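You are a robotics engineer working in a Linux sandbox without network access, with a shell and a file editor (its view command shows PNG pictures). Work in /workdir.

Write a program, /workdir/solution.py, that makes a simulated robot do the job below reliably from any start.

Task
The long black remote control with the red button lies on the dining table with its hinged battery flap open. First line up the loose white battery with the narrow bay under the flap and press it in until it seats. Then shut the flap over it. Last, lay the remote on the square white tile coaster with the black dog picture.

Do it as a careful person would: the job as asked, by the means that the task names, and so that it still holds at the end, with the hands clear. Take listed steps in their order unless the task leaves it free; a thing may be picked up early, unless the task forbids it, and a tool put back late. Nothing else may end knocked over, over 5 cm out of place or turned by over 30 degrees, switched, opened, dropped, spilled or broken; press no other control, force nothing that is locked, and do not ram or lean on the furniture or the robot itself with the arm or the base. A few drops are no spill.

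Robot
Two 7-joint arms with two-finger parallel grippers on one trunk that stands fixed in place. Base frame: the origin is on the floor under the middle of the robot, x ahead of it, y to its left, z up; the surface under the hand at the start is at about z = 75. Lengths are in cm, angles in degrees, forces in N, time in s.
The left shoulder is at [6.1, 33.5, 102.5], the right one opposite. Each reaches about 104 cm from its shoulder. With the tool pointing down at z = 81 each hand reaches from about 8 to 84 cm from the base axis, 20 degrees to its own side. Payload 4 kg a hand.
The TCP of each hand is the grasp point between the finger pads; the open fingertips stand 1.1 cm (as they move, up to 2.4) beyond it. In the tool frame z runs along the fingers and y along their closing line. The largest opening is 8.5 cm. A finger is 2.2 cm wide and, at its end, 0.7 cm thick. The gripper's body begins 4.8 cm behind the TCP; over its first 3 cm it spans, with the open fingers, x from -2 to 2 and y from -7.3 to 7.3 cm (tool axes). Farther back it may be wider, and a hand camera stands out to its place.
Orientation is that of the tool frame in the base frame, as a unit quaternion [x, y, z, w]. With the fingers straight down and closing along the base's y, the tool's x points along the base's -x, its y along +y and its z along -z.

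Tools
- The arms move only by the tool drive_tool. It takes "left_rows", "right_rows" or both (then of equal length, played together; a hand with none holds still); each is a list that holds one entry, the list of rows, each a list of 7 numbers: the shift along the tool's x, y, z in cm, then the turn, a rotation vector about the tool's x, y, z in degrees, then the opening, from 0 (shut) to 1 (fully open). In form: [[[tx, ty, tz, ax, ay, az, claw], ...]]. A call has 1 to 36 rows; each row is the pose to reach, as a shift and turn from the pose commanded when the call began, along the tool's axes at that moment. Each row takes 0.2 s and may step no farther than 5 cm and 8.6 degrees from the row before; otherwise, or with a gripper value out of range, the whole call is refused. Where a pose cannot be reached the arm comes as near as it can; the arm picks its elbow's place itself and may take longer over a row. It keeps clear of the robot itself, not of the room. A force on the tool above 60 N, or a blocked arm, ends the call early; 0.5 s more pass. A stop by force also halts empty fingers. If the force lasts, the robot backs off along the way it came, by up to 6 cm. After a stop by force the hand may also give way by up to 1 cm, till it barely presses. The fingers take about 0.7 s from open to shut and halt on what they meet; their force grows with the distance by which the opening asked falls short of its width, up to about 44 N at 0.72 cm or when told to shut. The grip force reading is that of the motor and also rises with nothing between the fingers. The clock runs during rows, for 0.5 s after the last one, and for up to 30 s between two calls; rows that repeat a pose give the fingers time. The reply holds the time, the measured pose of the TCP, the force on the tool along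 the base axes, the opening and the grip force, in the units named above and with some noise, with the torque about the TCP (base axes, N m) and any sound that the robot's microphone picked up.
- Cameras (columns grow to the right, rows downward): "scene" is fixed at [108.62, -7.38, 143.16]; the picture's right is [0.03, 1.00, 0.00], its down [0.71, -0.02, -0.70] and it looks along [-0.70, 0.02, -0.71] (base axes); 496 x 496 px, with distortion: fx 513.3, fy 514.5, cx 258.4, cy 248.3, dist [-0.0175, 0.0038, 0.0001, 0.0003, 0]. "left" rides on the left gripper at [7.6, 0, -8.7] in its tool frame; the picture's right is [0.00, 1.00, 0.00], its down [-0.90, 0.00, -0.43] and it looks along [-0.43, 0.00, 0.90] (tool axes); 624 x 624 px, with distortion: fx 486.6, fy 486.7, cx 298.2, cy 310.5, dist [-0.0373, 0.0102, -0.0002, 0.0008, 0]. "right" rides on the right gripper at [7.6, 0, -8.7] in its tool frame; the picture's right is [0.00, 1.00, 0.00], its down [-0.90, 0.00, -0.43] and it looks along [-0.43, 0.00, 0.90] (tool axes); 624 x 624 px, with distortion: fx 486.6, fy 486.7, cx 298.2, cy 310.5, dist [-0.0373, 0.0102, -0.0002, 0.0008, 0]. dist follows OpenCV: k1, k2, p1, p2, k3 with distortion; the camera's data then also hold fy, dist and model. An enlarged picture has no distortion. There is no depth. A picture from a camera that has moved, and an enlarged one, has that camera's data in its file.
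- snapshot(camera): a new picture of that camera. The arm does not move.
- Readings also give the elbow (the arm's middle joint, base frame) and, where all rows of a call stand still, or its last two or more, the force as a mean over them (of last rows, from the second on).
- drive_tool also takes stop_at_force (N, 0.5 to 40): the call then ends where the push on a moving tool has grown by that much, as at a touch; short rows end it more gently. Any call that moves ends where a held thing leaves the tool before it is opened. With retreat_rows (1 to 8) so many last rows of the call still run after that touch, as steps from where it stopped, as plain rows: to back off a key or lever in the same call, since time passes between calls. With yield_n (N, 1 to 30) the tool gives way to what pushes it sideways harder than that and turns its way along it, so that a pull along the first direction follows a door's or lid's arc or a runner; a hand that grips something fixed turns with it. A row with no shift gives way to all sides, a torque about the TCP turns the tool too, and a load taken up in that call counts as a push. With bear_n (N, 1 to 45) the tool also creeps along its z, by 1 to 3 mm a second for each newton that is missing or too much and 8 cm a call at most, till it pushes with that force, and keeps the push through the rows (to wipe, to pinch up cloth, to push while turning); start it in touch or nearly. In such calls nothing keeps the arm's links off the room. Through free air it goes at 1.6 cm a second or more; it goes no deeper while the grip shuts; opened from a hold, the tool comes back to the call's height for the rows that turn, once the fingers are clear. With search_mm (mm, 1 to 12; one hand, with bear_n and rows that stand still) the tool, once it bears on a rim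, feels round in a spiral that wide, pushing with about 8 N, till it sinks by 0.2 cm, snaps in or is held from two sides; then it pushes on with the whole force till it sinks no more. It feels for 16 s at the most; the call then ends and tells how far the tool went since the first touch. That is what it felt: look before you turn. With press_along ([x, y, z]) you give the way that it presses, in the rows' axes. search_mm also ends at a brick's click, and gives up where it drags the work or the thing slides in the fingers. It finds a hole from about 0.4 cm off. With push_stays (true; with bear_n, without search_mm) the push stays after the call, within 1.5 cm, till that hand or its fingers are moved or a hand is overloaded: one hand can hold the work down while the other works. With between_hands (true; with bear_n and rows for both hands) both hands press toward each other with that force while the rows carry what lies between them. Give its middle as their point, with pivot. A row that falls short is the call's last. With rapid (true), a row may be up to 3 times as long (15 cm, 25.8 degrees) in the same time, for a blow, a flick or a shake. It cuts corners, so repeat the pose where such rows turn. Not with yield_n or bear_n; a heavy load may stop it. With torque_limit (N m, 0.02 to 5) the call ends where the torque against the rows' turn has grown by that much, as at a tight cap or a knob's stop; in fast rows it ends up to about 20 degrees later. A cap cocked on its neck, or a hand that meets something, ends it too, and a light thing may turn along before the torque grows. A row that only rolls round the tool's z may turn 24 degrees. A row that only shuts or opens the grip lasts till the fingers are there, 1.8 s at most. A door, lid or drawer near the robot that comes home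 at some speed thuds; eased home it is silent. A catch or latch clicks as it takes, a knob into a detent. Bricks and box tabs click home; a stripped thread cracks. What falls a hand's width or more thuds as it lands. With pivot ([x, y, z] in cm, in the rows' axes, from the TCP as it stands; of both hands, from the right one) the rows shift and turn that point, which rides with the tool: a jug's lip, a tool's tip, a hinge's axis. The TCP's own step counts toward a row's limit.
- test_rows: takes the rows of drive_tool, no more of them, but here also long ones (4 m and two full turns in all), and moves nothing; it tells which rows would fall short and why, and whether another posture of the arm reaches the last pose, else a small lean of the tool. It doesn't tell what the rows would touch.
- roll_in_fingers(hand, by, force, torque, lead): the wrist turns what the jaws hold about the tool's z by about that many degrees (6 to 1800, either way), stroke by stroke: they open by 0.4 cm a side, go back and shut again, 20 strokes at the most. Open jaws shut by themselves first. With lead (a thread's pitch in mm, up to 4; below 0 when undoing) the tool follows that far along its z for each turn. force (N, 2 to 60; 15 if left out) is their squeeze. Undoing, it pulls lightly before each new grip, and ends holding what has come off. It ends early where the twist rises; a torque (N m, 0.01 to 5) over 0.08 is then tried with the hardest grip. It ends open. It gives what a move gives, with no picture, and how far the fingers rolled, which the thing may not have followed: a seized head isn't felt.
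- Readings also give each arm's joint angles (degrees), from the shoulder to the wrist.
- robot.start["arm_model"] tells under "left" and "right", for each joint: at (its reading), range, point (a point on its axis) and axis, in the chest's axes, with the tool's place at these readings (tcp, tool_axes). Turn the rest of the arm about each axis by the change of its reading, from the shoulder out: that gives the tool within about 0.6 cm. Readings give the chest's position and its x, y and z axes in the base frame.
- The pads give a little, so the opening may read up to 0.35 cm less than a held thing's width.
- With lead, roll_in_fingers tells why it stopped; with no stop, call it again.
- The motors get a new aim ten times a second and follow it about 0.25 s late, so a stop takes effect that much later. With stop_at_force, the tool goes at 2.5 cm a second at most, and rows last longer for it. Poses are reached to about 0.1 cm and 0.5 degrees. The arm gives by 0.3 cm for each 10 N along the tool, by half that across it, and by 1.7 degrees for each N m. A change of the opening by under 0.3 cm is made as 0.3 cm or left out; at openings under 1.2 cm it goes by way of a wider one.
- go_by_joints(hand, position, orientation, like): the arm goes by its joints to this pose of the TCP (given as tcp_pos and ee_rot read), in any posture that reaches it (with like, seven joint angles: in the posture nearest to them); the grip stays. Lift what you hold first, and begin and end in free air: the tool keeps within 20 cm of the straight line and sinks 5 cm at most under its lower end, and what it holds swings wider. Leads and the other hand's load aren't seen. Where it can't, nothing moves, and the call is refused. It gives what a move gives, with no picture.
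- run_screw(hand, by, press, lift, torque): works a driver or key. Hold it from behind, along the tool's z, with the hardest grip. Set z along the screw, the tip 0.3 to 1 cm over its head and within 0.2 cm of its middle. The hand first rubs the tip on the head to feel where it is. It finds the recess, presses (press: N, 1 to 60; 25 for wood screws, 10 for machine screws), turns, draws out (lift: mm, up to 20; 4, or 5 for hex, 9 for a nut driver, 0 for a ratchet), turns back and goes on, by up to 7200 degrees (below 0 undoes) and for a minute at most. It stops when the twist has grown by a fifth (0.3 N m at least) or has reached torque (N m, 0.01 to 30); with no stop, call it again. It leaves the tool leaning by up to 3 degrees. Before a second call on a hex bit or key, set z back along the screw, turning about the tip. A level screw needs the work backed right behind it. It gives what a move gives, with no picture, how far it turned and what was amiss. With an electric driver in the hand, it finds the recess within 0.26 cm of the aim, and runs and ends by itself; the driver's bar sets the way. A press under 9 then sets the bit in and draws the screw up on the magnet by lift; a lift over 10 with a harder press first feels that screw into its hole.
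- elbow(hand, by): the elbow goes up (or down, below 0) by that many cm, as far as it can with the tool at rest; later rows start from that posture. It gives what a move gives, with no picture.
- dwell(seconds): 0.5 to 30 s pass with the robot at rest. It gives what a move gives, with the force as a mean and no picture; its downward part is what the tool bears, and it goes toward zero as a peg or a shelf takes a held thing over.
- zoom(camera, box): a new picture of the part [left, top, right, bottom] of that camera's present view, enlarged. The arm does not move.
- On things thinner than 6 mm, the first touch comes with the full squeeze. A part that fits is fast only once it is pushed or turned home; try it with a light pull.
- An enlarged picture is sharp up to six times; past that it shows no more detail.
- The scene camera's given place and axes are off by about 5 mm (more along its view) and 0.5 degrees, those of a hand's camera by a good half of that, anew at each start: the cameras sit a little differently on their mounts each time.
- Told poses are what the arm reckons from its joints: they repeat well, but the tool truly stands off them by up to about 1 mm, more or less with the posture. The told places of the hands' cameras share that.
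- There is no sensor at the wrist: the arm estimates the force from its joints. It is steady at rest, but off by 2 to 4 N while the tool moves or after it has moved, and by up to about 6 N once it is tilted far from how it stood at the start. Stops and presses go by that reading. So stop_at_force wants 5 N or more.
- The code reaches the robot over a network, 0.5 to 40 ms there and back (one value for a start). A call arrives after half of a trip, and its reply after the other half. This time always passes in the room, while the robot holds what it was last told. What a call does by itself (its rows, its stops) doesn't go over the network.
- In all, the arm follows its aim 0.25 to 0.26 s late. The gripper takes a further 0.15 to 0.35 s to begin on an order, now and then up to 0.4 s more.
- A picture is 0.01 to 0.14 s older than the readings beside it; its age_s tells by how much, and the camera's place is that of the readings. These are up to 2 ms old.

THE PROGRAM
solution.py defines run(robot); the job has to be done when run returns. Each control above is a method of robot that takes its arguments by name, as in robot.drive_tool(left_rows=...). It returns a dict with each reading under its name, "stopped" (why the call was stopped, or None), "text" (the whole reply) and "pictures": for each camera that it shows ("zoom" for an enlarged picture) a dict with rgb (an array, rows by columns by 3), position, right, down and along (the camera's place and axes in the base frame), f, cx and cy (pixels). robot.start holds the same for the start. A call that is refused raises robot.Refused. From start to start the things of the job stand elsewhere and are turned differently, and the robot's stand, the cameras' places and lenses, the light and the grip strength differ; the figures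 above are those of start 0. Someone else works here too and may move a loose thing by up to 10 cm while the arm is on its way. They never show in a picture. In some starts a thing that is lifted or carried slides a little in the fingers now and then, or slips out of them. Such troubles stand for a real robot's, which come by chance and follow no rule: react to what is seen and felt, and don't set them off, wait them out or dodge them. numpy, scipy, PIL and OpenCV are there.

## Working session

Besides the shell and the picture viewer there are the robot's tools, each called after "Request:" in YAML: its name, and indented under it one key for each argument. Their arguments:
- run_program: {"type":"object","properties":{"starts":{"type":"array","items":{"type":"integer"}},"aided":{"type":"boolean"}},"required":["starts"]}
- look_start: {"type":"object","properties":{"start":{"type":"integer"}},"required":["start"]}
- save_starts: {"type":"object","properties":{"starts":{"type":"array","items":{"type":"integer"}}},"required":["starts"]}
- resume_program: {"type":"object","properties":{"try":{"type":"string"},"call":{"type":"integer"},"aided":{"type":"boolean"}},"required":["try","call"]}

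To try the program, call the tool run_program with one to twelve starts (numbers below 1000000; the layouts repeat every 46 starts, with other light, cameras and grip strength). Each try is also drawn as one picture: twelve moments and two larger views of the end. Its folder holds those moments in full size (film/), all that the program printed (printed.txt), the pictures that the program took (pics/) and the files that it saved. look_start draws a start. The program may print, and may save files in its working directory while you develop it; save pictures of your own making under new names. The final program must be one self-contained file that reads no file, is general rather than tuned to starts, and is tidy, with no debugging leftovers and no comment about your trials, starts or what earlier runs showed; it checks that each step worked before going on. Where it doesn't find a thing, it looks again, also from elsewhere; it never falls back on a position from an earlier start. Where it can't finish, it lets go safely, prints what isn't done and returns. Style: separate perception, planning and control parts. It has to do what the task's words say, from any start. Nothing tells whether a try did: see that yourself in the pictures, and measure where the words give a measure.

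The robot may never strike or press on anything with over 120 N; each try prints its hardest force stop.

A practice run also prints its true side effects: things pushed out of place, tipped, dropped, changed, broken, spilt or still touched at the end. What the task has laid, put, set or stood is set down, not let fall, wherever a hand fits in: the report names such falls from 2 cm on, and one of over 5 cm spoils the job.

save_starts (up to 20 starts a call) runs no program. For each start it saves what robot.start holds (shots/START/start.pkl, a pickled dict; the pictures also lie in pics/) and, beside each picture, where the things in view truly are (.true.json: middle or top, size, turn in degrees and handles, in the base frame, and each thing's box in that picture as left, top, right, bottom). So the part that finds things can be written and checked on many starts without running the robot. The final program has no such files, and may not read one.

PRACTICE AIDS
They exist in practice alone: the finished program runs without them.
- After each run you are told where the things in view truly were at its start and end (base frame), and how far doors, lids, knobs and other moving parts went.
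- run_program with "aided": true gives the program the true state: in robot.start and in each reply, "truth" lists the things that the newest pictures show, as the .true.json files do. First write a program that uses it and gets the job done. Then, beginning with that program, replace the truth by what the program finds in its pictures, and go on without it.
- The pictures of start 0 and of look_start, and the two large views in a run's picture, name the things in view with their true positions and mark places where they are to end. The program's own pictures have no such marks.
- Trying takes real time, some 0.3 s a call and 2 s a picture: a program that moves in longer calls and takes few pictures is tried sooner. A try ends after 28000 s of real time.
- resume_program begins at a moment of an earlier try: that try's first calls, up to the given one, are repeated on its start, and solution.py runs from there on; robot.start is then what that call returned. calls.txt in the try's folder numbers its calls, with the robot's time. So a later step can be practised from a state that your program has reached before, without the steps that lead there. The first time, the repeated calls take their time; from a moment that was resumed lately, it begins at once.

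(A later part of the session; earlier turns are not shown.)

View /tmp/a.png

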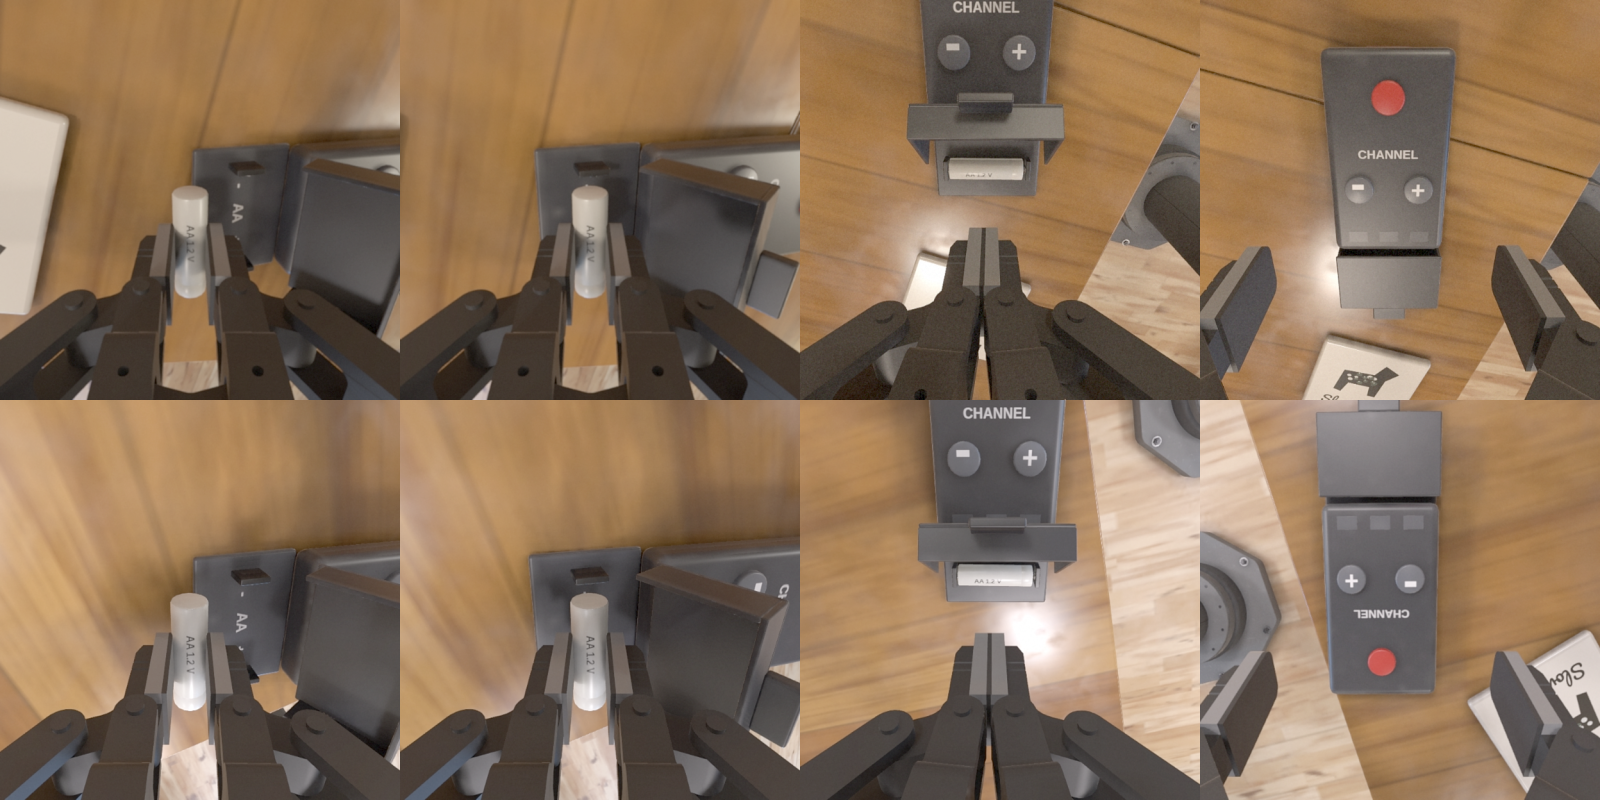

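Request:
run_program:
  starts: [160,161,162,163,164,165,166,167,168,169,170,171]

```text
start 160: the program ran to its end; ended at 406 s after 159 calls; force stops 0; side effects: none; picture: runs/042_start160/film.png
truly, at the start (base frame, cm): remote control middle [66.8, 8.1, 76.0], turned -95.0 degrees; remote control battery flap middle [63.9, 8.4, 80.2], turned to 118.0 degrees (shut 0.0, open 125.0); tile coaster middle [56.3, -43.1, 75.4], turned 121.0 degrees; remote control channel down button middle [67.8, 9.8, 77.2], slid to -0.0 (shut 0.0, open 0.2); battery middle [68.1, 15.0, 75.7], turned -180.0 degrees; remote control channel up button middle [67.4, 6.3, 77.2], slid to -0.0 (shut 0.0, open 0.2); remote control power button middle [73.0, 7.6, 77.2], slid to -0.0 (shut 0.0, open 0.2); candle lid middle [90.0, -25.0, 85.2], turned -180.0 degrees; jar candle middle [90.0, -25.0, 80.0], turned -180.0 degrees; front charger bay middle [88.8, 16.7, 78.6], slid to -0.0 (shut 0.0, open 0.0); back charger bay middle [88.8, 12.5, 78.6], slid to -0.0 (shut 0.0, open 0.0)
truly, at the end (base frame, cm): remote control middle [56.1, -43.1, 76.8], turned 170.0 degrees; remote control battery flap middle [57.4, -36.1, 77.6], turned to -0.0 degrees (shut 0.0, open 125.0); tile coaster middle [56.3, -43.1, 75.4], turned 121.0 degrees; remote control channel up button middle [54.2, -43.6, 78.0], slid to -0.0 (shut 0.0, open 0.2); remote control channel down button middle [57.7, -44.2, 78.0], slid to -0.0 (shut 0.0, open 0.2); battery middle [57.3, -36.9, 76.9], turned 170.0 degrees; remote control power button middle [55.0, -49.2, 78.0], slid to -0.0 (shut 0.0, open 0.2); candle lid middle [90.0, -25.0, 85.2], turned -180.0 degrees; battery tester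 middle [83.0, 53.0, 76.6], turned -90.0 degrees
truly, parts that move: remote control battery flap turns from 0 (shut) to 125 (open) degrees: 118 at the start, -0 to 123.8 on the way, -0 at the end; remote control channel down button slides from 0 (shut) to 2 (open) mm: -0 at the start, -0 to -0 on the way, -0 at the end; remote control channel up button slides from 0 (shut) to 2 (open) mm: -0 at the start, -0 to -0 on the way, -0 at the end; remote control power button slides from 0 (shut) to 2 (open) mm: -0 at the start, -0 to -0 on the way, -0 at the end; front charger bay slides from 0 (shut) to 0 (open) mm: -0 at the start, -0 to -0 on the way, -0 at the end; back charger bay slides from 0 (shut) to 0 (open) mm: -0 at the start, -0 to -0 on the way, -0 at the end; battery tester test button slides from 0 (shut) to 2 (open) mm: -0 at the start, -0 to -0 on the way, -0 at the end; lighter switch slides from 0 (shut) to 10 (open) mm: 0 at the start, 0 to 0 on the way, 0 at the end
Moving the remote control with the left hand.
Putting the battery into the bay with the left hand.
Shutting the flap with the right hand.
Laying the remote control on the coaster with the right hand.
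Done: the battery is seated, the flap is shut and the remote control lies on the coaster.

start 161: the program ran to its end; ended at 406 s after 184 calls; force stops 0; side effects: none; picture: runs/042_start161/film.png
truly, at the start (base frame, cm): remote control middle [70.2, 9.0, 76.0], turned -70.0 degrees; remote control battery flap middle [67.5, 8.0, 80.2], turned to 118.0 degrees (shut 0.0, open 125.0); tile coaster middle [60.2, -14.9, 75.4], turned -12.0 degrees; battery middle [73.1, 20.0, 75.7], turned 180.0 degrees; remote control channel down button middle [70.4, 11.0, 77.2], slid to -0.0 (shut 0.0, open 0.2); remote control channel up button middle [71.6, 7.6, 77.2], slid to -0.0 (shut 0.0, open 0.2); remote control power button middle [76.0, 11.1, 77.2], slid to -0.0 (shut 0.0, open 0.2)
truly, at the end (base frame, cm): remote control middle [60.2, -14.8, 76.8], turned 160.0 degrees; remote control battery flap middle [62.6, -8.1, 77.6], turned to -0.0 degrees (shut 0.0, open 125.0); tile coaster middle [60.2, -14.9, 75.4], turned -12.0 degrees; remote control power button middle [58.1, -20.7, 78.0], slid to -0.0 (shut 0.0, open 0.2); remote control channel down button middle [61.6, -16.2, 78.0], slid to -0.0 (shut 0.0, open 0.2); remote control channel up button middle [58.3, -15.0, 78.0], slid to -0.0 (shut 0.0, open 0.2); battery middle [62.4, -8.9, 76.9], turned 160.0 degrees
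truly, parts that move: remote control battery flap turns from 0 (shut) to 125 (open) degrees: 118 at the start, -0 to 122.9 on the way, -0 at the end; remote control channel down button slides from 0 (shut) to 2 (open) mm: -0 at the start, -0 to -0 on the way, -0 at the end; remote control channel up button slides from 0 (shut) to 2 (open) mm: -0 at the start, -0 to -0 on the way, -0 at the end; remote control power button slides from 0 (shut) to 2 (open) mm: -0 at the start, -0 to -0 on the way, -0 at the end; front charger bay slides from 0 (shut) to 0 (open) mm: -0 at the start, -0 to -0 on the way, -0 at the end; back charger bay slides from 0 (shut) to 0 (open) mm: -0 at the start, -0 to -0 on the way, -0 at the end; lighter switch slides from 0 (shut) to 10 (open) mm: 0 at the start, 0 to 0 on the way, 0 at the end; battery tester test button slides from 0 (shut) to 2 (open) mm: -0 at the start, -0 to -0 on the way, -0 at the end
Moving the remote control with the left hand.
Trouble: the thing slipped out of the fingers.
Moving the remote control with the left hand.
Trouble: the thing slipped out of the fingers.
Moving the remote control with the left hand.
Putting the battery into the bay with the left hand.
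Shutting the flap with the left hand.
Laying the remote control on the coaster with the right hand.
Done: the battery is seated, the flap is shut and the remote control lies on the coaster.

start 162: the program ran to its end; ended at 1510 s after 691 calls; force stops 0; side effects: none; picture: runs/042_start162/film.png
truly, at the start (base frame, cm): remote control middle [81.0, -3.9, 76.0], turned -107.0 degrees; remote control battery flap middle [78.2, -3.1, 80.2], turned to 118.0 degrees (shut 0.0, open 125.0); tile coaster middle [61.4, -33.9, 75.4], turned -39.0 degrees; battery middle [73.1, 20.0, 75.7], turned -180.0 degrees; remote control channel down button middle [82.3, -2.5, 77.2], slid to -0.0 (shut 0.0, open 0.2); remote control channel up button middle [81.2, -5.9, 77.2], slid to -0.0 (shut 0.0, open 0.2)
truly, at the end (base frame, cm): remote control middle [59.1, 22.9, 76.0], turned 15.0 degrees; remote control battery flap middle [59.8, 20.2, 80.2], turned to 119.5 degrees (shut 0.0, open 125.0); tile coaster middle [61.4, -33.9, 75.4], turned -39.0 degrees; battery middle [73.1, 20.0, 75.7], turned -180.0 degrees; remote control channel down button middle [57.1, 23.2, 77.2], slid to -0.0 (shut 0.0, open 0.2); remote control power button middle [57.5, 28.9, 77.2], slid to -0.0 (shut 0.0, open 0.2); battery charger middle [93.0, 19.2, 76.5], turned -180.0 degrees; front charger bay middle [93.8, 21.7, 78.6], slid to -0.0 (shut 0.0, open 0.0); back charger bay middle [93.8, 17.5, 78.6], slid to -0.0 (shut 0.0, open 0.0); arc lighter middle [98.3, 30.0, 75.7], turned -90.0 degrees; lighter switch middle [96.2, 30.0, 76.7], slid to 0.0 (shut 0.0, open 1.0); candle snuffer middle [95.8, 36.0, 76.6], turned -90.0 degrees; battery tester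 test button middle [84.6, 58.0, 77.2], slid to -0.0 (shut 0.0, open 0.2); battery tester middle [88.0, 58.0, 76.6], turned -90.0 degrees
truly, parts that move: remote control battery flap turns from 0 (shut) to 125 (open) degrees: 118 at the start, 118 to 119.5 on the way, 119.5 at the end; remote control channel down button slides from 0 (shut) to 2 (open) mm: -0 at the start, -0 to -0 on the way, -0 at the end; remote control channel up button slides from 0 (shut) to 2 (open) mm: -0 at the start, -0 to -0 on the way, -0 at the end; front charger bay slides from 0 (shut) to 0 (open) mm: -0 at the start, -0 to -0 on the way, -0 at the end; back charger bay slides from 0 (shut) to 0 (open) mm: -0 at the start, -0 to -0 on the way, -0 at the end; lighter switch slides from 0 (shut) to 10 (open) mm: 0 at the start, 0 to 0 on the way, 0 at the end; remote control power button slides from 0 (shut) to 2 (open) mm: -0 at the start, -0 to -0 on the way, -0 at the end; battery tester test button slides from 0 (shut) to 2 (open) mm: -0 at the start, -0 to -0 on the way, -0 at the end
Moving the remote control with the right hand.
Putting the battery into the bay with the left hand.
Trouble: the battery is not where it was.
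Putting the battery into the bay with the left hand.
Trouble: the battery is not where it was.
Moving the battery with the left hand.
Trouble: the battery is not where it was.
Moving the battery with the left hand.
Trouble: the battery is not where it was.
Moving the battery with the left hand.
Trouble: the battery is not where it was.
Moving the battery with the left hand.
Trouble: the battery is not where it was.
Moving the battery with the left hand.
Trouble: the battery is not where it was.
Moving the battery with the left hand.
Trouble: the battery is not where it was.
Moving the battery with the left hand.
Trouble: the battery is not where it was.
Moving the battery with the left hand.
Trouble: the battery is not where it was.
Moving the battery with the left hand.
Trouble: the battery is not where it was.
Moving the battery with the left hand.
Trouble: the battery is not where it was.
Moving the battery with the left hand.
Trouble: the battery is not where it was.
Moving the battery with the left hand.
Trouble: the battery is not where it was.
Moving the remote control with the left hand.
Moving the remote control with the left hand.
Putting the battery into the bay with the left hand.
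Trouble: the battery is not where it was.
Putting the battery into the bay with the left hand.
Trouble: the battery is not where it was.
Moving the battery with the left hand.
Trouble: the battery is not where it was.
Moving the battery with the left hand.
Trouble: the battery is not where it was.
Moving the battery with the left hand.
Trouble: the battery is not where it was.
Moving the battery with the left hand.
Trouble: the battery is not where it was.
Moving the battery with the left hand.
Trouble: the battery is not where it was.
Moving the battery with the left hand.
Trouble: the battery is not where it was.
Moving the battery with the left hand.
Trouble: the battery is not where it was.
Moving the battery with the left hand.
Trouble: the battery is not where it was.
Moving the battery with the left hand.
Trouble: the battery is not where it was.
Moving the battery with the left hand.
Trouble: the battery is not where it was.
Moving the battery with the left hand.
Trouble: the battery is not where it was.
Not done: seat the battery; shut the flap; lay the remote control on the coaster

start 163: the program ran to its end; ended at 358 s after 155 calls; force stops 0; side effects: none; picture: runs/042_start163/film.png
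truly, at the start (base frame, cm): remote control middle [70.5, -0.9, 76.0], turned -125.0 degrees; remote control battery flap middle [68.1, 0.8, 80.2], turned to 118.0 degrees (shut 0.0, open 125.0); tile coaster middle [60.3, -43.3, 75.4], turned -4.0 degrees; remote control channel up button middle [70.2, -2.8, 77.2], slid to -0.0 (shut 0.0, open 0.2); remote control power button middle [75.6, -4.4, 77.2], slid to -0.0 (shut 0.0, open 0.2); remote control channel down button middle [72.2, 0.1, 77.2], slid to -0.0 (shut 0.0, open 0.2); battery middle [73.1, 15.0, 75.7], turned -180.0 degrees
truly, at the end (base frame, cm): remote control middle [60.2, -43.2, 76.8], turned 160.0 degrees; remote control battery flap middle [62.6, -36.5, 77.6], turned to -0.0 degrees (shut 0.0, open 125.0); tile coaster middle [60.3, -43.3, 75.4], turned -4.0 degrees; remote control channel up button middle [58.2, -43.4, 78.0], slid to -0.0 (shut 0.0, open 0.2); remote control channel down button middle [61.6, -44.6, 78.0], slid to -0.0 (shut 0.0, open 0.2); battery middle [62.4, -37.2, 76.9], turned 159.0 degrees; remote control power button middle [58.1, -49.1, 78.0], slid to -0.0 (shut 0.0, open 0.2); battery tester test button middle [84.6, 53.0, 77.2], slid to -0.0 (shut 0.0, open 0.2)
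truly, parts that move: remote control battery flap turns from 0 (shut) to 125 (open) degrees: 118 at the start, -0 to 125 on the way, -0 at the end; remote control channel up button slides from 0 (shut) to 2 (open) mm: -0 at the start, -0 to -0 on the way, -0 at the end; remote control power button slides from 0 (shut) to 2 (open) mm: -0 at the start, -0 to -0 on the way, -0 at the end; remote control channel down button slides from 0 (shut) to 2 (open) mm: -0 at the start, -0 to -0 on the way, -0 at the end; battery tester test button slides from 0 (shut) to 2 (open) mm: -0 at the start, -0 to -0 on the way, -0 at the end; front charger bay slides from 0 (shut) to 0 (open) mm: -0 at the start, -0 to -0 on the way, -0 at the end; back charger bay slides from 0 (shut) to 0 (open) mm: -0 at the start, -0 to -0 on the way, -0 at the end; lighter switch slides from 0 (shut) to 10 (open) mm: 0 at the start, 0 to 0 on the way, 0 at the end
Moving the remote control with the left hand.
Putting the battery into the bay with the left hand.
Shutting the flap with the right hand.
Laying the remote control on the coaster with the right hand.
Done: the battery is seated, the flap is shut and the remote control lies on the coaster.

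start 164: the program ran to its end; ended at 486 s after 218 calls; force stops 0; side effects: none; picture: runs/042_start164/film.png
truly, at the start (base frame, cm): remote control middle [89.7, -2.3, 76.0], turned -8.0 degrees; remote control battery flap middle [89.3, -5.1, 80.2], turned to 118.0 degrees (shut 0.0, open 125.0); tile coaster middle [59.4, -31.5, 75.4], turned -88.0 degrees; battery middle [68.1, 20.0, 75.7], turned 180.0 degrees
truly, at the end (base frame, cm): remote control middle [59.5, -31.4, 76.8], turned 160.0 degrees; remote control battery flap middle [61.9, -24.7, 77.6], turned to -0.0 degrees (shut 0.0, open 125.0); tile coaster middle [59.4, -31.5, 75.4], turned -88.0 degrees; remote control power button middle [57.3, -37.3, 78.0], slid to -0.0 (shut 0.0, open 0.2); remote control channel up button middle [57.5, -31.6, 78.0], slid to -0.0 (shut 0.0, open 0.2); remote control channel down button middle [60.9, -32.8, 78.0], slid to -0.0 (shut 0.0, open 0.2); battery middle [61.7, -25.5, 76.9], turned 160.0 degrees; battery tester test button middle [79.6, 58.0, 77.2], slid to -0.0 (shut 0.0, open 0.2); candle lid middle [90.0, -20.0, 85.2], turned 180.0 degrees
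truly, parts that move: remote control battery flap turns from 0 (shut) to 125 (open) degrees: 118 at the start, -0 to 122.3 on the way, -0 at the end; front charger bay slides from 0 (shut) to 0 (open) mm: -0 at the start, -0 to -0 on the way, -0 at the end; back charger bay slides from 0 (shut) to 0 (open) mm: -0 at the start, -0 to -0 on the way, -0 at the end; lighter switch slides from 0 (shut) to 10 (open) mm: 0 at the start, 0 to 0 on the way, 0 at the end; remote control power button slides from 0 (shut) to 2 (open) mm: -0 at the start, -0 to -0 on the way, -0 at the end; remote control channel down button slides from 0 (shut) to 2 (open) mm: -0 at the start, -0 to -0 on the way, -0 at the end; remote control channel up button slides from 0 (shut) to 2 (open) mm: -0 at the start, -0 to -0 on the way, -0 at the end; battery tester test button slides from 0 (shut) to 2 (open) mm: -0 at the start, -0 to -0 on the way, -0 at the end
Moving the remote control with the left hand.
Moving the remote control with the left hand.
Trouble: the thing slipped out of the fingers.
Moving the remote control with the left hand.
Putting the battery into the bay with the left hand.
Trouble: the thing slipped out of the fingers.
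Putting the battery into the bay with the left hand.
Shutting the flap with the left hand.
Laying the remote control on the coaster with the right hand.
Done: the battery is seated, the flap is shut and the remote control lies on the coaster.

start 165: the program ran to its end; ended at 338 s after 135 calls; force stops 0; side effects: none; picture: runs/042_start165/film.png
truly, at the start (base frame, cm): remote control middle [77.2, 1.3, 76.0], turned 7.0 degrees; remote control battery flap middle [77.6, -1.5, 80.2], turned to 118.0 degrees (shut 0.0, open 125.0); tile coaster middle [64.7, -1.7, 75.4], turned -168.0 degrees; battery middle [73.1, 15.0, 75.7], turned 180.0 degrees; remote control power button middle [76.5, 7.5, 77.2], slid to -0.0 (shut 0.0, open 0.2); remote control channel down button middle [75.3, 1.9, 77.2], slid to -0.0 (shut 0.0, open 0.2); remote control channel up button middle [78.9, 2.4, 77.2], slid to -0.0 (shut 0.0, open 0.2)
truly, at the end (base frame, cm): remote control middle [64.8, -1.8, 76.8], turned 130.0 degrees; remote control battery flap middle [70.2, 2.8, 77.6], turned to -0.0 degrees (shut 0.0, open 125.0); tile coaster middle [64.7, -1.7, 75.4], turned -168.0 degrees; remote control power button middle [60.0, -5.8, 78.0], slid to -0.0 (shut 0.0, open 0.2); battery tester test button middle [84.6, 53.0, 77.2], slid to -0.0 (shut 0.0, open 0.2); remote control channel down button middle [65.3, -3.7, 78.0], slid to -0.0 (shut 0.0, open 0.2)
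truly, parts that move: remote control battery flap turns from 0 (shut) to 125 (open) degrees: 118 at the start, -0 to 123.3 on the way, -0 at the end; remote control power button slides from 0 (shut) to 2 (open) mm: -0 at the start, -0 to -0 on the way, -0 at the end; remote control channel down button slides from 0 (shut) to 2 (open) mm: -0 at the start, -0 to -0 on the way, -0 at the end; remote control channel up button slides from 0 (shut) to 2 (open) mm: -0 at the start, -0 to -0 on the way, -0 at the end; battery tester test button slides from 0 (shut) to 2 (open) mm: -0 at the start, -0 to -0 on the way, -0 at the end; front charger bay slides from 0 (shut) to 0 (open) mm: -0 at the start, -0 to -0 on the way, -0 at the end; back charger bay slides from 0 (shut) to 0 (open) mm: -0 at the start, -0 to -0 on the way, -0 at the end; lighter switch slides from 0 (shut) to 10 (open) mm: 0 at the start, 0 to 0 on the way, 0 at the end
Moving the remote control with the left hand.
Putting the battery into the bay with the left hand.
Shutting the flap with the left hand.
Laying the remote control on the coaster with the left hand.
Done: the battery is seated, the flap is shut and the remote control lies on the coaster.

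start 166: the program ran to its end; ended at 324 s after 137 calls; force stops 0; side effects: none; picture: runs/042_start166/film.png
truly, at the start (base frame, cm): remote control middle [83.7, 3.1, 76.0], turned -25.0 degrees; remote control battery flap middle [82.5, 0.5, 80.2], turned to 118.0 degrees (shut 0.0, open 125.0); tile coaster middle [62.5, 2.4, 75.4], turned 89.0 degrees; battery middle [73.1, 20.0, 75.7], turned -180.0 degrees
truly, at the end (base frame, cm): remote control middle [62.7, 2.5, 76.8], turned -170.0 degrees; remote control battery flap middle [61.5, 9.4, 77.6], turned to -0.0 degrees (shut 0.0, open 125.0); tile coaster middle [62.5, 2.4, 75.4], turned 89.0 degrees; battery middle [61.7, 8.7, 76.9], turned -170.0 degrees; remote control power button middle [63.8, -3.7, 78.0], slid to -0.0 (shut 0.0, open 0.2)
truly, parts that move: remote control battery flap turns from 0 (shut) to 125 (open) degrees: 118 at the start, -0 to 121.7 on the way, -0 at the end; remote control channel down button slides from 0 (shut) to 2 (open) mm: -0 at the start, -0 to -0 on the way, -0 at the end; remote control power button slides from 0 (shut) to 2 (open) mm: -0 at the start, -0 to -0 on the way, -0 at the end; front charger bay slides from 0 (shut) to 0 (open) mm: -0 at the start, -0 to -0 on the way, -0 at the end; remote control channel up button slides from 0 (shut) to 2 (open) mm: -0 at the start, -0 to -0 on the way, -0 at the end; back charger bay slides from 0 (shut) to 0 (open) mm: -0 at the start, -0 to -0 on the way, -0 at the end; lighter switch slides from 0 (shut) to 10 (open) mm: 0 at the start, 0 to 0 on the way, 0 at the end; battery tester test button slides from 0 (shut) to 2 (open) mm: -0 at the start, -0 to -0 on the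 way, -0 at the end
Moving the remote control with the right hand.
Putting the battery into the bay with the left hand.
Shutting the flap with the right hand.
Laying the remote control on the coaster with the right hand.
Done: the battery is seated, the flap is shut and the remote control lies on the coaster.

start 167: the program ran to its end; ended at 304 s after 134 calls; force stops 0; side effects: none; picture: runs/042_start167/film.png
truly, at the start (base frame, cm): remote control middle [69.0, -9.7, 76.0], turned 55.0 degrees; remote control battery flap middle [71.3, -11.4, 80.2], turned to 118.0 degrees (shut 0.0, open 125.0); tile coaster middle [64.2, -33.9, 75.4], turned -157.0 degrees; remote control power button middle [63.9, -6.1, 77.2], slid to -0.0 (shut 0.0, open 0.2); battery middle [73.1, 15.0, 75.7], turned -180.0 degrees; remote control channel up button middle [69.4, -7.8, 77.2], slid to -0.0 (shut 0.0, open 0.2); remote control channel down button middle [67.3, -10.7, 77.2], slid to -0.0 (shut 0.0, open 0.2)
truly, at the end (base frame, cm): remote control middle [63.7, -34.2, 76.8], turned 170.0 degrees; remote control battery flap middle [65.0, -27.2, 77.6], turned to -0.0 degrees (shut 0.0, open 125.0); tile coaster middle [64.2, -33.9, 75.4], turned -157.0 degrees; remote control channel up button middle [61.8, -34.7, 78.0], slid to -0.0 (shut 0.0, open 0.2); remote control power button middle [62.6, -40.3, 78.0], slid to -0.0 (shut 0.0, open 0.2); remote control channel down button middle [65.4, -35.3, 78.0], slid to -0.0 (shut 0.0, open 0.2); battery middle [64.9, -27.9, 76.9], turned 170.0 degrees; battery tester test button middle [84.6, 53.0, 77.2], slid to -0.0 (shut 0.0, open 0.2)
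truly, parts that move: remote control battery flap turns from 0 (shut) to 125 (open) degrees: 118 at the start, -0 to 118.1 on the way, -0 at the end; remote control power button slides from 0 (shut) to 2 (open) mm: -0 at the start, -0 to -0 on the way, -0 at the end; remote control channel up button slides from 0 (shut) to 2 (open) mm: -0 at the start, -0 to -0 on the way, -0 at the end; remote control channel down button slides from 0 (shut) to 2 (open) mm: -0 at the start, -0 to -0 on the way, -0 at the end; battery tester test button slides from 0 (shut) to 2 (open) mm: -0 at the start, -0 to -0 on the way, -0 at the end; front charger bay slides from 0 (shut) to 0 (open) mm: -0 at the start, -0 to -0 on the way, -0 at the end; back charger bay slides from 0 (shut) to 0 (open) mm: -0 at the start, -0 to -0 on the way, -0 at the end; lighter switch slides from 0 (shut) to 10 (open) mm: 0 at the start, 0 to 0 on the way, 0 at the end
Moving the remote control with the right hand.
Putting the battery into the bay with the left hand.
Shutting the flap with the right hand.
Laying the remote control on the coaster with the right hand.
Done: the battery is seated, the flap is shut and the remote control lies on the coaster.

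start 168: the program ran to its end; ended at 299 s after 133 calls; force stops 0; side effects: none; picture: runs/042_start168/film.png
truly, at the start (base frame, cm): remote control middle [70.6, 2.4, 76.0], turned 93.0 degrees; remote control battery flap middle [73.4, 2.5, 80.2], turned to 118.0 degrees (shut 0.0, open 125.0); tile coaster middle [60.2, -15.7, 75.4], turned 74.0 degrees; remote control power button middle [64.3, 2.0, 77.2], slid to -0.0 (shut 0.0, open 0.2); battery middle [73.1, 20.0, 75.7], turned 180.0 degrees; remote control channel up button middle [69.6, 4.1, 77.2], slid to -0.0 (shut 0.0, open 0.2); remote control channel down button middle [69.8, 0.5, 77.2], slid to -0.0 (shut 0.0, open 0.2)
truly, at the end (base frame, cm): remote control middle [60.0, -15.5, 76.8], turned 161.0 degrees; remote control battery flap middle [62.3, -8.8, 77.6], turned to -0.0 degrees (shut 0.0, open 125.0); tile coaster middle [60.2, -15.7, 75.4], turned 74.0 degrees; remote control power button middle [57.9, -21.4, 78.0], slid to -0.0 (shut 0.0, open 0.2); remote control channel down button middle [61.4, -16.9, 78.0], slid to -0.0 (shut 0.0, open 0.2); remote control channel up button middle [58.0, -15.7, 78.0], slid to -0.0 (shut 0.0, open 0.2); battery middle [62.2, -9.5, 76.9], turned 161.0 degrees
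truly, parts that move: remote control battery flap turns from 0 (shut) to 125 (open) degrees: 118 at the start, -0 to 123 on the way, -0 at the end; remote control power button slides from 0 (shut) to 2 (open) mm: -0 at the start, -0 to -0 on the way, -0 at the end; remote control channel up button slides from 0 (shut) to 2 (open) mm: -0 at the start, -0 to -0 on the way, -0 at the end; remote control channel down button slides from 0 (shut) to 2 (open) mm: -0 at the start, -0 to -0 on the way, -0 at the end; front charger bay slides from 0 (shut) to 0 (open) mm: -0 at the start, -0 to -0 on the way, -0 at the end; back charger bay slides from 0 (shut) to 0 (open) mm: -0 at the start, -0 to -0 on the way, -0 at the end; lighter switch slides from 0 (shut) to 10 (open) mm: 0 at the start, 0 to 0 on the way, 0 at the end; battery tester test button slides from 0 (shut) to 2 (open) mm: -0 at the start, -0 to -0 on the way, -0 at the end
Moving the remote control with the right hand.
Putting the battery into the bay with the left hand.
Shutting the flap with the left hand.
Laying the remote control on the coaster with the right hand.
Done: the battery is seated, the flap is shut and the remote control lies on the coaster.

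start 169: the program ran to its end; ended at 300 s after 134 calls; force stops 0; side effects: none; picture: runs/042_start169/film.png
truly, at the start (base frame, cm): remote control middle [76.0, 2.0, 76.0], turned 39.0 degrees; remote control battery flap middle [77.8, -0.2, 80.2], turned to 118.0 degrees (shut 0.0, open 125.0); tile coaster middle [73.8, -18.1, 75.4], turned -37.0 degrees; battery middle [73.1, 15.0, 75.7], turned -180.0 degrees; remote control power button middle [72.0, 6.9, 77.2], slid to -0.0 (shut 0.0, open 0.2); remote control channel down button middle [74.0, 1.5, 77.2], slid to -0.0 (shut 0.0, open 0.2); remote control channel up button middle [76.8, 3.8, 77.2], slid to -0.0 (shut 0.0, open 0.2)
truly, at the end (base frame, cm): remote control middle [74.1, -18.4, 76.8], turned 150.0 degrees; remote control battery flap middle [77.6, -12.2, 77.6], turned to -0.0 degrees (shut 0.0, open 125.0); tile coaster middle [73.8, -18.1, 75.4], turned -37.0 degrees; remote control power button middle [71.0, -23.8, 78.0], slid to -0.0 (shut 0.0, open 0.2); remote control channel up button middle [72.1, -18.2, 78.0], slid to -0.0 (shut 0.0, open 0.2); remote control channel down button middle [75.2, -20.0, 78.0], slid to -0.0 (shut 0.0, open 0.2); battery tester test button middle [84.6, 53.0, 77.2], slid to -0.0 (shut 0.0, open 0.2); battery middle [77.3, -12.9, 76.9], turned 150.0 degrees
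truly, parts that move: remote control battery flap turns from 0 (shut) to 125 (open) degrees: 118 at the start, -0 to 119 on the way, -0 at the end; remote control power button slides from 0 (shut) to 2 (open) mm: -0 at the start, -0 to -0 on the way, -0 at the end; remote control channel down button slides from 0 (shut) to 2 (open) mm: -0 at the start, -0 to -0 on the way, -0 at the end; remote control channel up button slides from 0 (shut) to 2 (open) mm: -0 at the start, -0 to -0 on the way, -0 at the end; battery tester test button slides from 0 (shut) to 2 (open) mm: -0 at the start, -0 to -0 on the way, -0 at the end; front charger bay slides from 0 (shut) to 0 (open) mm: -0 at the start, -0 to -0 on the way, -0 at the end; back charger bay slides from 0 (shut) to 0 (open) mm: -0 at the start, -0 to -0 on the way, -0 at the end; lighter switch slides from 0 (shut) to 10 (open) mm: 0 at the start, 0 to 0 on the way, 0 at the end
Moving the remote control with the left hand.
Putting the battery into the bay with the left hand.
Shutting the flap with the left hand.
Laying the remote control on the coaster with the right hand.
Done: the battery is seated, the flap is shut and the remote control lies on the coaster.

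start 170: the program ran to its end; ended at 297 s after 134 calls; force stops 0; side effects: none; picture: runs/042_start170/film.png
truly, at the start (base frame, cm): remote control middle [79.4, -5.0, 76.0], turned 29.0 degrees; remote control battery flap middle [80.8, -7.5, 80.2], turned to 118.0 degrees (shut 0.0, open 125.0); tile coaster middle [62.3, -25.4, 75.4], turned -70.0 degrees; battery middle [73.1, 25.0, 75.7], turned 180.0 degrees; remote control power button middle [76.4, 0.5, 77.2], slid to -0.0 (shut 0.0, open 0.2); remote control channel down button middle [77.4, -5.1, 77.2], slid to -0.0 (shut 0.0, open 0.2)
truly, at the end (base frame, cm): remote control middle [62.9, -25.8, 76.8], turned 150.0 degrees; remote control battery flap middle [66.4, -19.7, 77.6], turned to -0.0 degrees (shut 0.0, open 125.0); tile coaster middle [62.3, -25.4, 75.4], turned -70.0 degrees; remote control power button middle [59.7, -31.2, 78.0], slid to -0.0 (shut 0.0, open 0.2); remote control channel up button middle [60.9, -25.6, 78.0], slid to -0.0 (shut 0.0, open 0.2); remote control channel down button middle [64.0, -27.4, 78.0], slid to -0.0 (shut 0.0, open 0.2); battery middle [66.1, -20.3, 76.9], turned 149.0 degrees
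truly, parts that move: remote control battery flap turns from 0 (shut) to 125 (open) degrees: 118 at the start, -0 to 118.1 on the way, -0 at the end; remote control power button slides from 0 (shut) to 2 (open) mm: -0 at the start, -0 to -0 on the way, -0 at the end; remote control channel down button slides from 0 (shut) to 2 (open) mm: -0 at the start, -0 to -0 on the way, -0 at the end; front charger bay slides from 0 (shut) to 0 (open) mm: -0 at the start, -0 to -0 on the way, -0 at the end; back charger bay slides from 0 (shut) to 0 (open) mm: -0 at the start, -0 to -0 on the way, -0 at the end; lighter switch slides from 0 (shut) to 10 (open) mm: 0 at the start, 0 to 0 on the way, 0 at the end; remote control channel up button slides from 0 (shut) to 2 (open) mm: -0 at the start, -0 to -0 on the way, -0 at the end; battery tester test button slides from 0 (shut) to 2 (open) mm: -0 at the start, -0 to -0 on the way, -0 at the end
Moving the remote control with the left hand.
Putting the battery into the bay with the left hand.
Shutting the flap with the left hand.
Laying the remote control on the coaster with the right hand.
Done: the battery is seated, the flap is shut and the remote control lies on the coaster.

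start 171: the program ran to its end; ended at 365 s after 168 calls; force stops 0; side effects: none; picture: runs/042_start171/film.png
truly, at the start (base frame, cm): remote control middle [84.2, 0.2, 76.0], turned -95.0 degrees; remote control battery flap middle [81.3, 0.5, 80.2], turned to 118.0 degrees (shut 0.0, open 125.0); tile coaster middle [61.1, -12.1, 75.4], turned 179.0 degrees; battery middle [68.1, 20.0, 75.7], turned -180.0 degrees; front charger bay middle [88.8, 21.7, 78.6], slid to -0.0 (shut 0.0, open 0.0); back charger bay middle [88.8, 17.5, 78.6], slid to -0.0 (shut 0.0, open 0.0)
truly, at the end (base frame, cm): remote control middle [60.9, -12.0, 76.8], turned 160.0 degrees; remote control battery flap middle [63.3, -5.4, 77.6], turned to -0.0 degrees (shut 0.0, open 125.0); tile coaster middle [61.1, -12.1, 75.4], turned 179.0 degrees; remote control power button middle [58.8, -17.9, 78.0], slid to -0.0 (shut 0.0, open 0.2); remote control channel down button middle [62.3, -13.4, 78.0], slid to -0.0 (shut 0.0, open 0.2); remote control channel up button middle [58.9, -12.2, 78.0], slid to -0.0 (shut 0.0, open 0.2); battery tester test button middle [79.6, 58.0, 77.2], slid to -0.0 (shut 0.0, open 0.2); battery middle [63.1, -6.1, 76.9], turned 160.0 degrees; candle lid middle [90.0, -20.0, 85.2], turned -180.0 degrees; battery tester middle [83.0, 58.0, 76.6], turned -90.0 degrees
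truly, parts that move: remote control battery flap turns from 0 (shut) to 125 (open) degrees: 118 at the start, -0 to 120.2 on the way, -0 at the end; front charger bay slides from 0 (shut) to 0 (open) mm: -0 at the start, -0 to -0 on the way, -0 at the end; back charger bay slides from 0 (shut) to 0 (open) mm: -0 at the start, -0 to -0 on the way, -0 at the end; battery tester test button slides from 0 (shut) to 2 (open) mm: -0 at the start, -0 to -0 on the way, -0 at the end; remote control channel down button slides from 0 (shut) to 2 (open) mm: -0 at the start, -0 to -0 on the way, -0 at the end; lighter switch slides from 0 (shut) to 10 (open) mm: 0 at the start, 0 to 0 on the way, 0 at the end; remote control channel up button slides from 0 (shut) to 2 (open) mm: -0 at the start, -0 to -0 on the way, -0 at the end; remote control power button slides from 0 (shut) to 2 (open) mm: -0 at the start, -0 to -0 on the way, -0 at the end
Moving the remote control with the left hand.
Putting the battery into the bay with the left hand.
Trouble: the thing slipped out of the fingers.
Putting the battery into the bay with the left hand.
Shutting the flap with the left hand.
Laying the remote control on the coaster with the right hand.
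Done: the battery is seated, the flap is shut and the remote control lies on the coaster.
```

```bash
cd /workdir; md5sum solution.py dev/final_041.py; wc -l solution.py src/*; cat runs/042_start162/printed.txt | head -60; ls runs/042_start162 | head; ls runs/042_start162/pics | head -40; cat dev/offl.py
```

```text
024948a113be02733f0d9108260ce3a1  solution.py
024948a113be02733f0d9108260ce3a1  dev/final_041.py
  1811 solution.py
   246 src/a_head.py
   613 src/b_see.py
   435 src/c_plan.py
   517 src/d_act.py
  3622 total
Moving the remote control with the right hand.
Putting the battery into the bay with the left hand.
Trouble: the battery is not where it was.
Putting the battery into the bay with the left hand.
Trouble: the battery is not where it was.
Moving the battery with the left hand.
Trouble: the battery is not where it was.
Moving the battery with the left hand.
Trouble: the battery is not where it was.
Moving the battery with the left hand.
Trouble: the battery is not where it was.
Moving the battery with the left hand.
Trouble: the battery is not where it was.
Moving the battery with the left hand.
Trouble: the battery is not where it was.
Moving the battery with the left hand.
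Trouble: the battery is not where it was.
Moving the battery with the left hand.
Trouble: the battery is not where it was.
Moving the battery with the left hand.
Trouble: the battery is not where it was.
Moving the battery with the left hand.
Trouble: the battery is not where it was.
Moving the battery with the left hand.
Trouble: the battery is not where it was.
Moving the battery with the left hand.
Trouble: the battery is not where it was.
Moving the battery with the left hand.
Trouble: the battery is not where it was.
Moving the remote control with the left hand.
Moving the remote control with the left hand.
Putting the battery into the bay with the left hand.
Trouble: the battery is not where it was.
Putting the battery into the bay with the left hand.
Trouble: the battery is not where it was.
Moving the battery with the left hand.
Trouble: the battery is not where it was.
Moving the battery with the left hand.
Trouble: the battery is not where it was.
Moving the battery with the left hand.
Trouble: the battery is not where it was.
Moving the battery with the left hand.
Trouble: the battery is not where it was.
Moving the battery with the left hand.
Trouble: the battery is not where it was.
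Moving the battery with the left hand.
Trouble: the battery is not where it was.
Moving the battery with the left hand.
Trouble: the battery is not where it was.
Moving the battery with the left hand.
Trouble: the battery is not where it was.
Moving the battery with the left hand.
Trouble: the battery is not where it was.
Moving the battery with the left hand.
Trouble: the battery is not where it was.
Moving the battery with the left hand.
Trouble: the battery is not where it was.
Not done: seat the battery; shut the flap; lay the remote control on the coaster
calls.txt
film
film.png
pics
printed.txt
solution.py
000_left.json
000_left.png
000_right.json
000_right.png
000_scene.json
000_scene.png
004_right.json
004_right.png
008_right.json
008_right.png
012_left.json
012_left.png
016_left.json
016_left.png
017_scene.json
017_scene.png
023_left.json
023_left.png
024_zoom.json
024_zoom.png
035_right.json
035_right.png
037_right.json
037_right.png
054_right.json
054_right.png
058_right.json
058_right.png
062_left.json
062_left.png
066_left.json
066_left.png
067_scene.json
067_scene.png
072_left.json
072_left.png
075_left.json
075_left.png
079_left.json
079_left.png
from util import *
def _cam(p):
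    C=np.eye(4); R=np.array([p['right'],p['down'],p['along']],float).T; U,_,V=np.linalg.svd(R); C[:3,:3]=U@V; C[:3,3]=p['position']; return C
_d=start(0); NOM={h:inverse(tool_of(_d,h))@_cam(_d['pictures'][h]) for h in HANDS}
def pic(run,name):
    p=json.load(open(f'runs/{run}/pics/{name}.json')); p['rgb']=np.array(Image.open(f'runs/{run}/pics/{name}.png').convert('RGB')); return p
_M={}
def mount(run,h):
    if (run,h) not in _M:
        p=pic(run,'000_'+h); _M[run,h]=camera_mount(View(p,_cam(p)@inverse(NOM[h]),8.5))
    return _M[run,h]
def names(run): return sorted((x.split('/')[-1][:-4] for x in glob.glob(f'runs/{run}/pics/*.png')),key=lambda n:int(n.split('_')[0]))
def oview(run,name,gap=8.53):
    p=pic(run,name); h=name.split('_')[1]
    if h=='scene': return View(p)
    if h=='zoom':
        prev=names(run)[names(run).index(name)-1]; h=prev.split('_')[1]; q=pic(run,prev)
        return View(p,_cam(q)@inverse(NOM[h]),gap,mount(run,h))
    return View(p,_cam(p)@inverse(NOM[h]),gap,mount(run,h))
def th(t): return t and type(t).__name__[0] + str([round(float(v), 2) for v in t.__dict__.values()])
```

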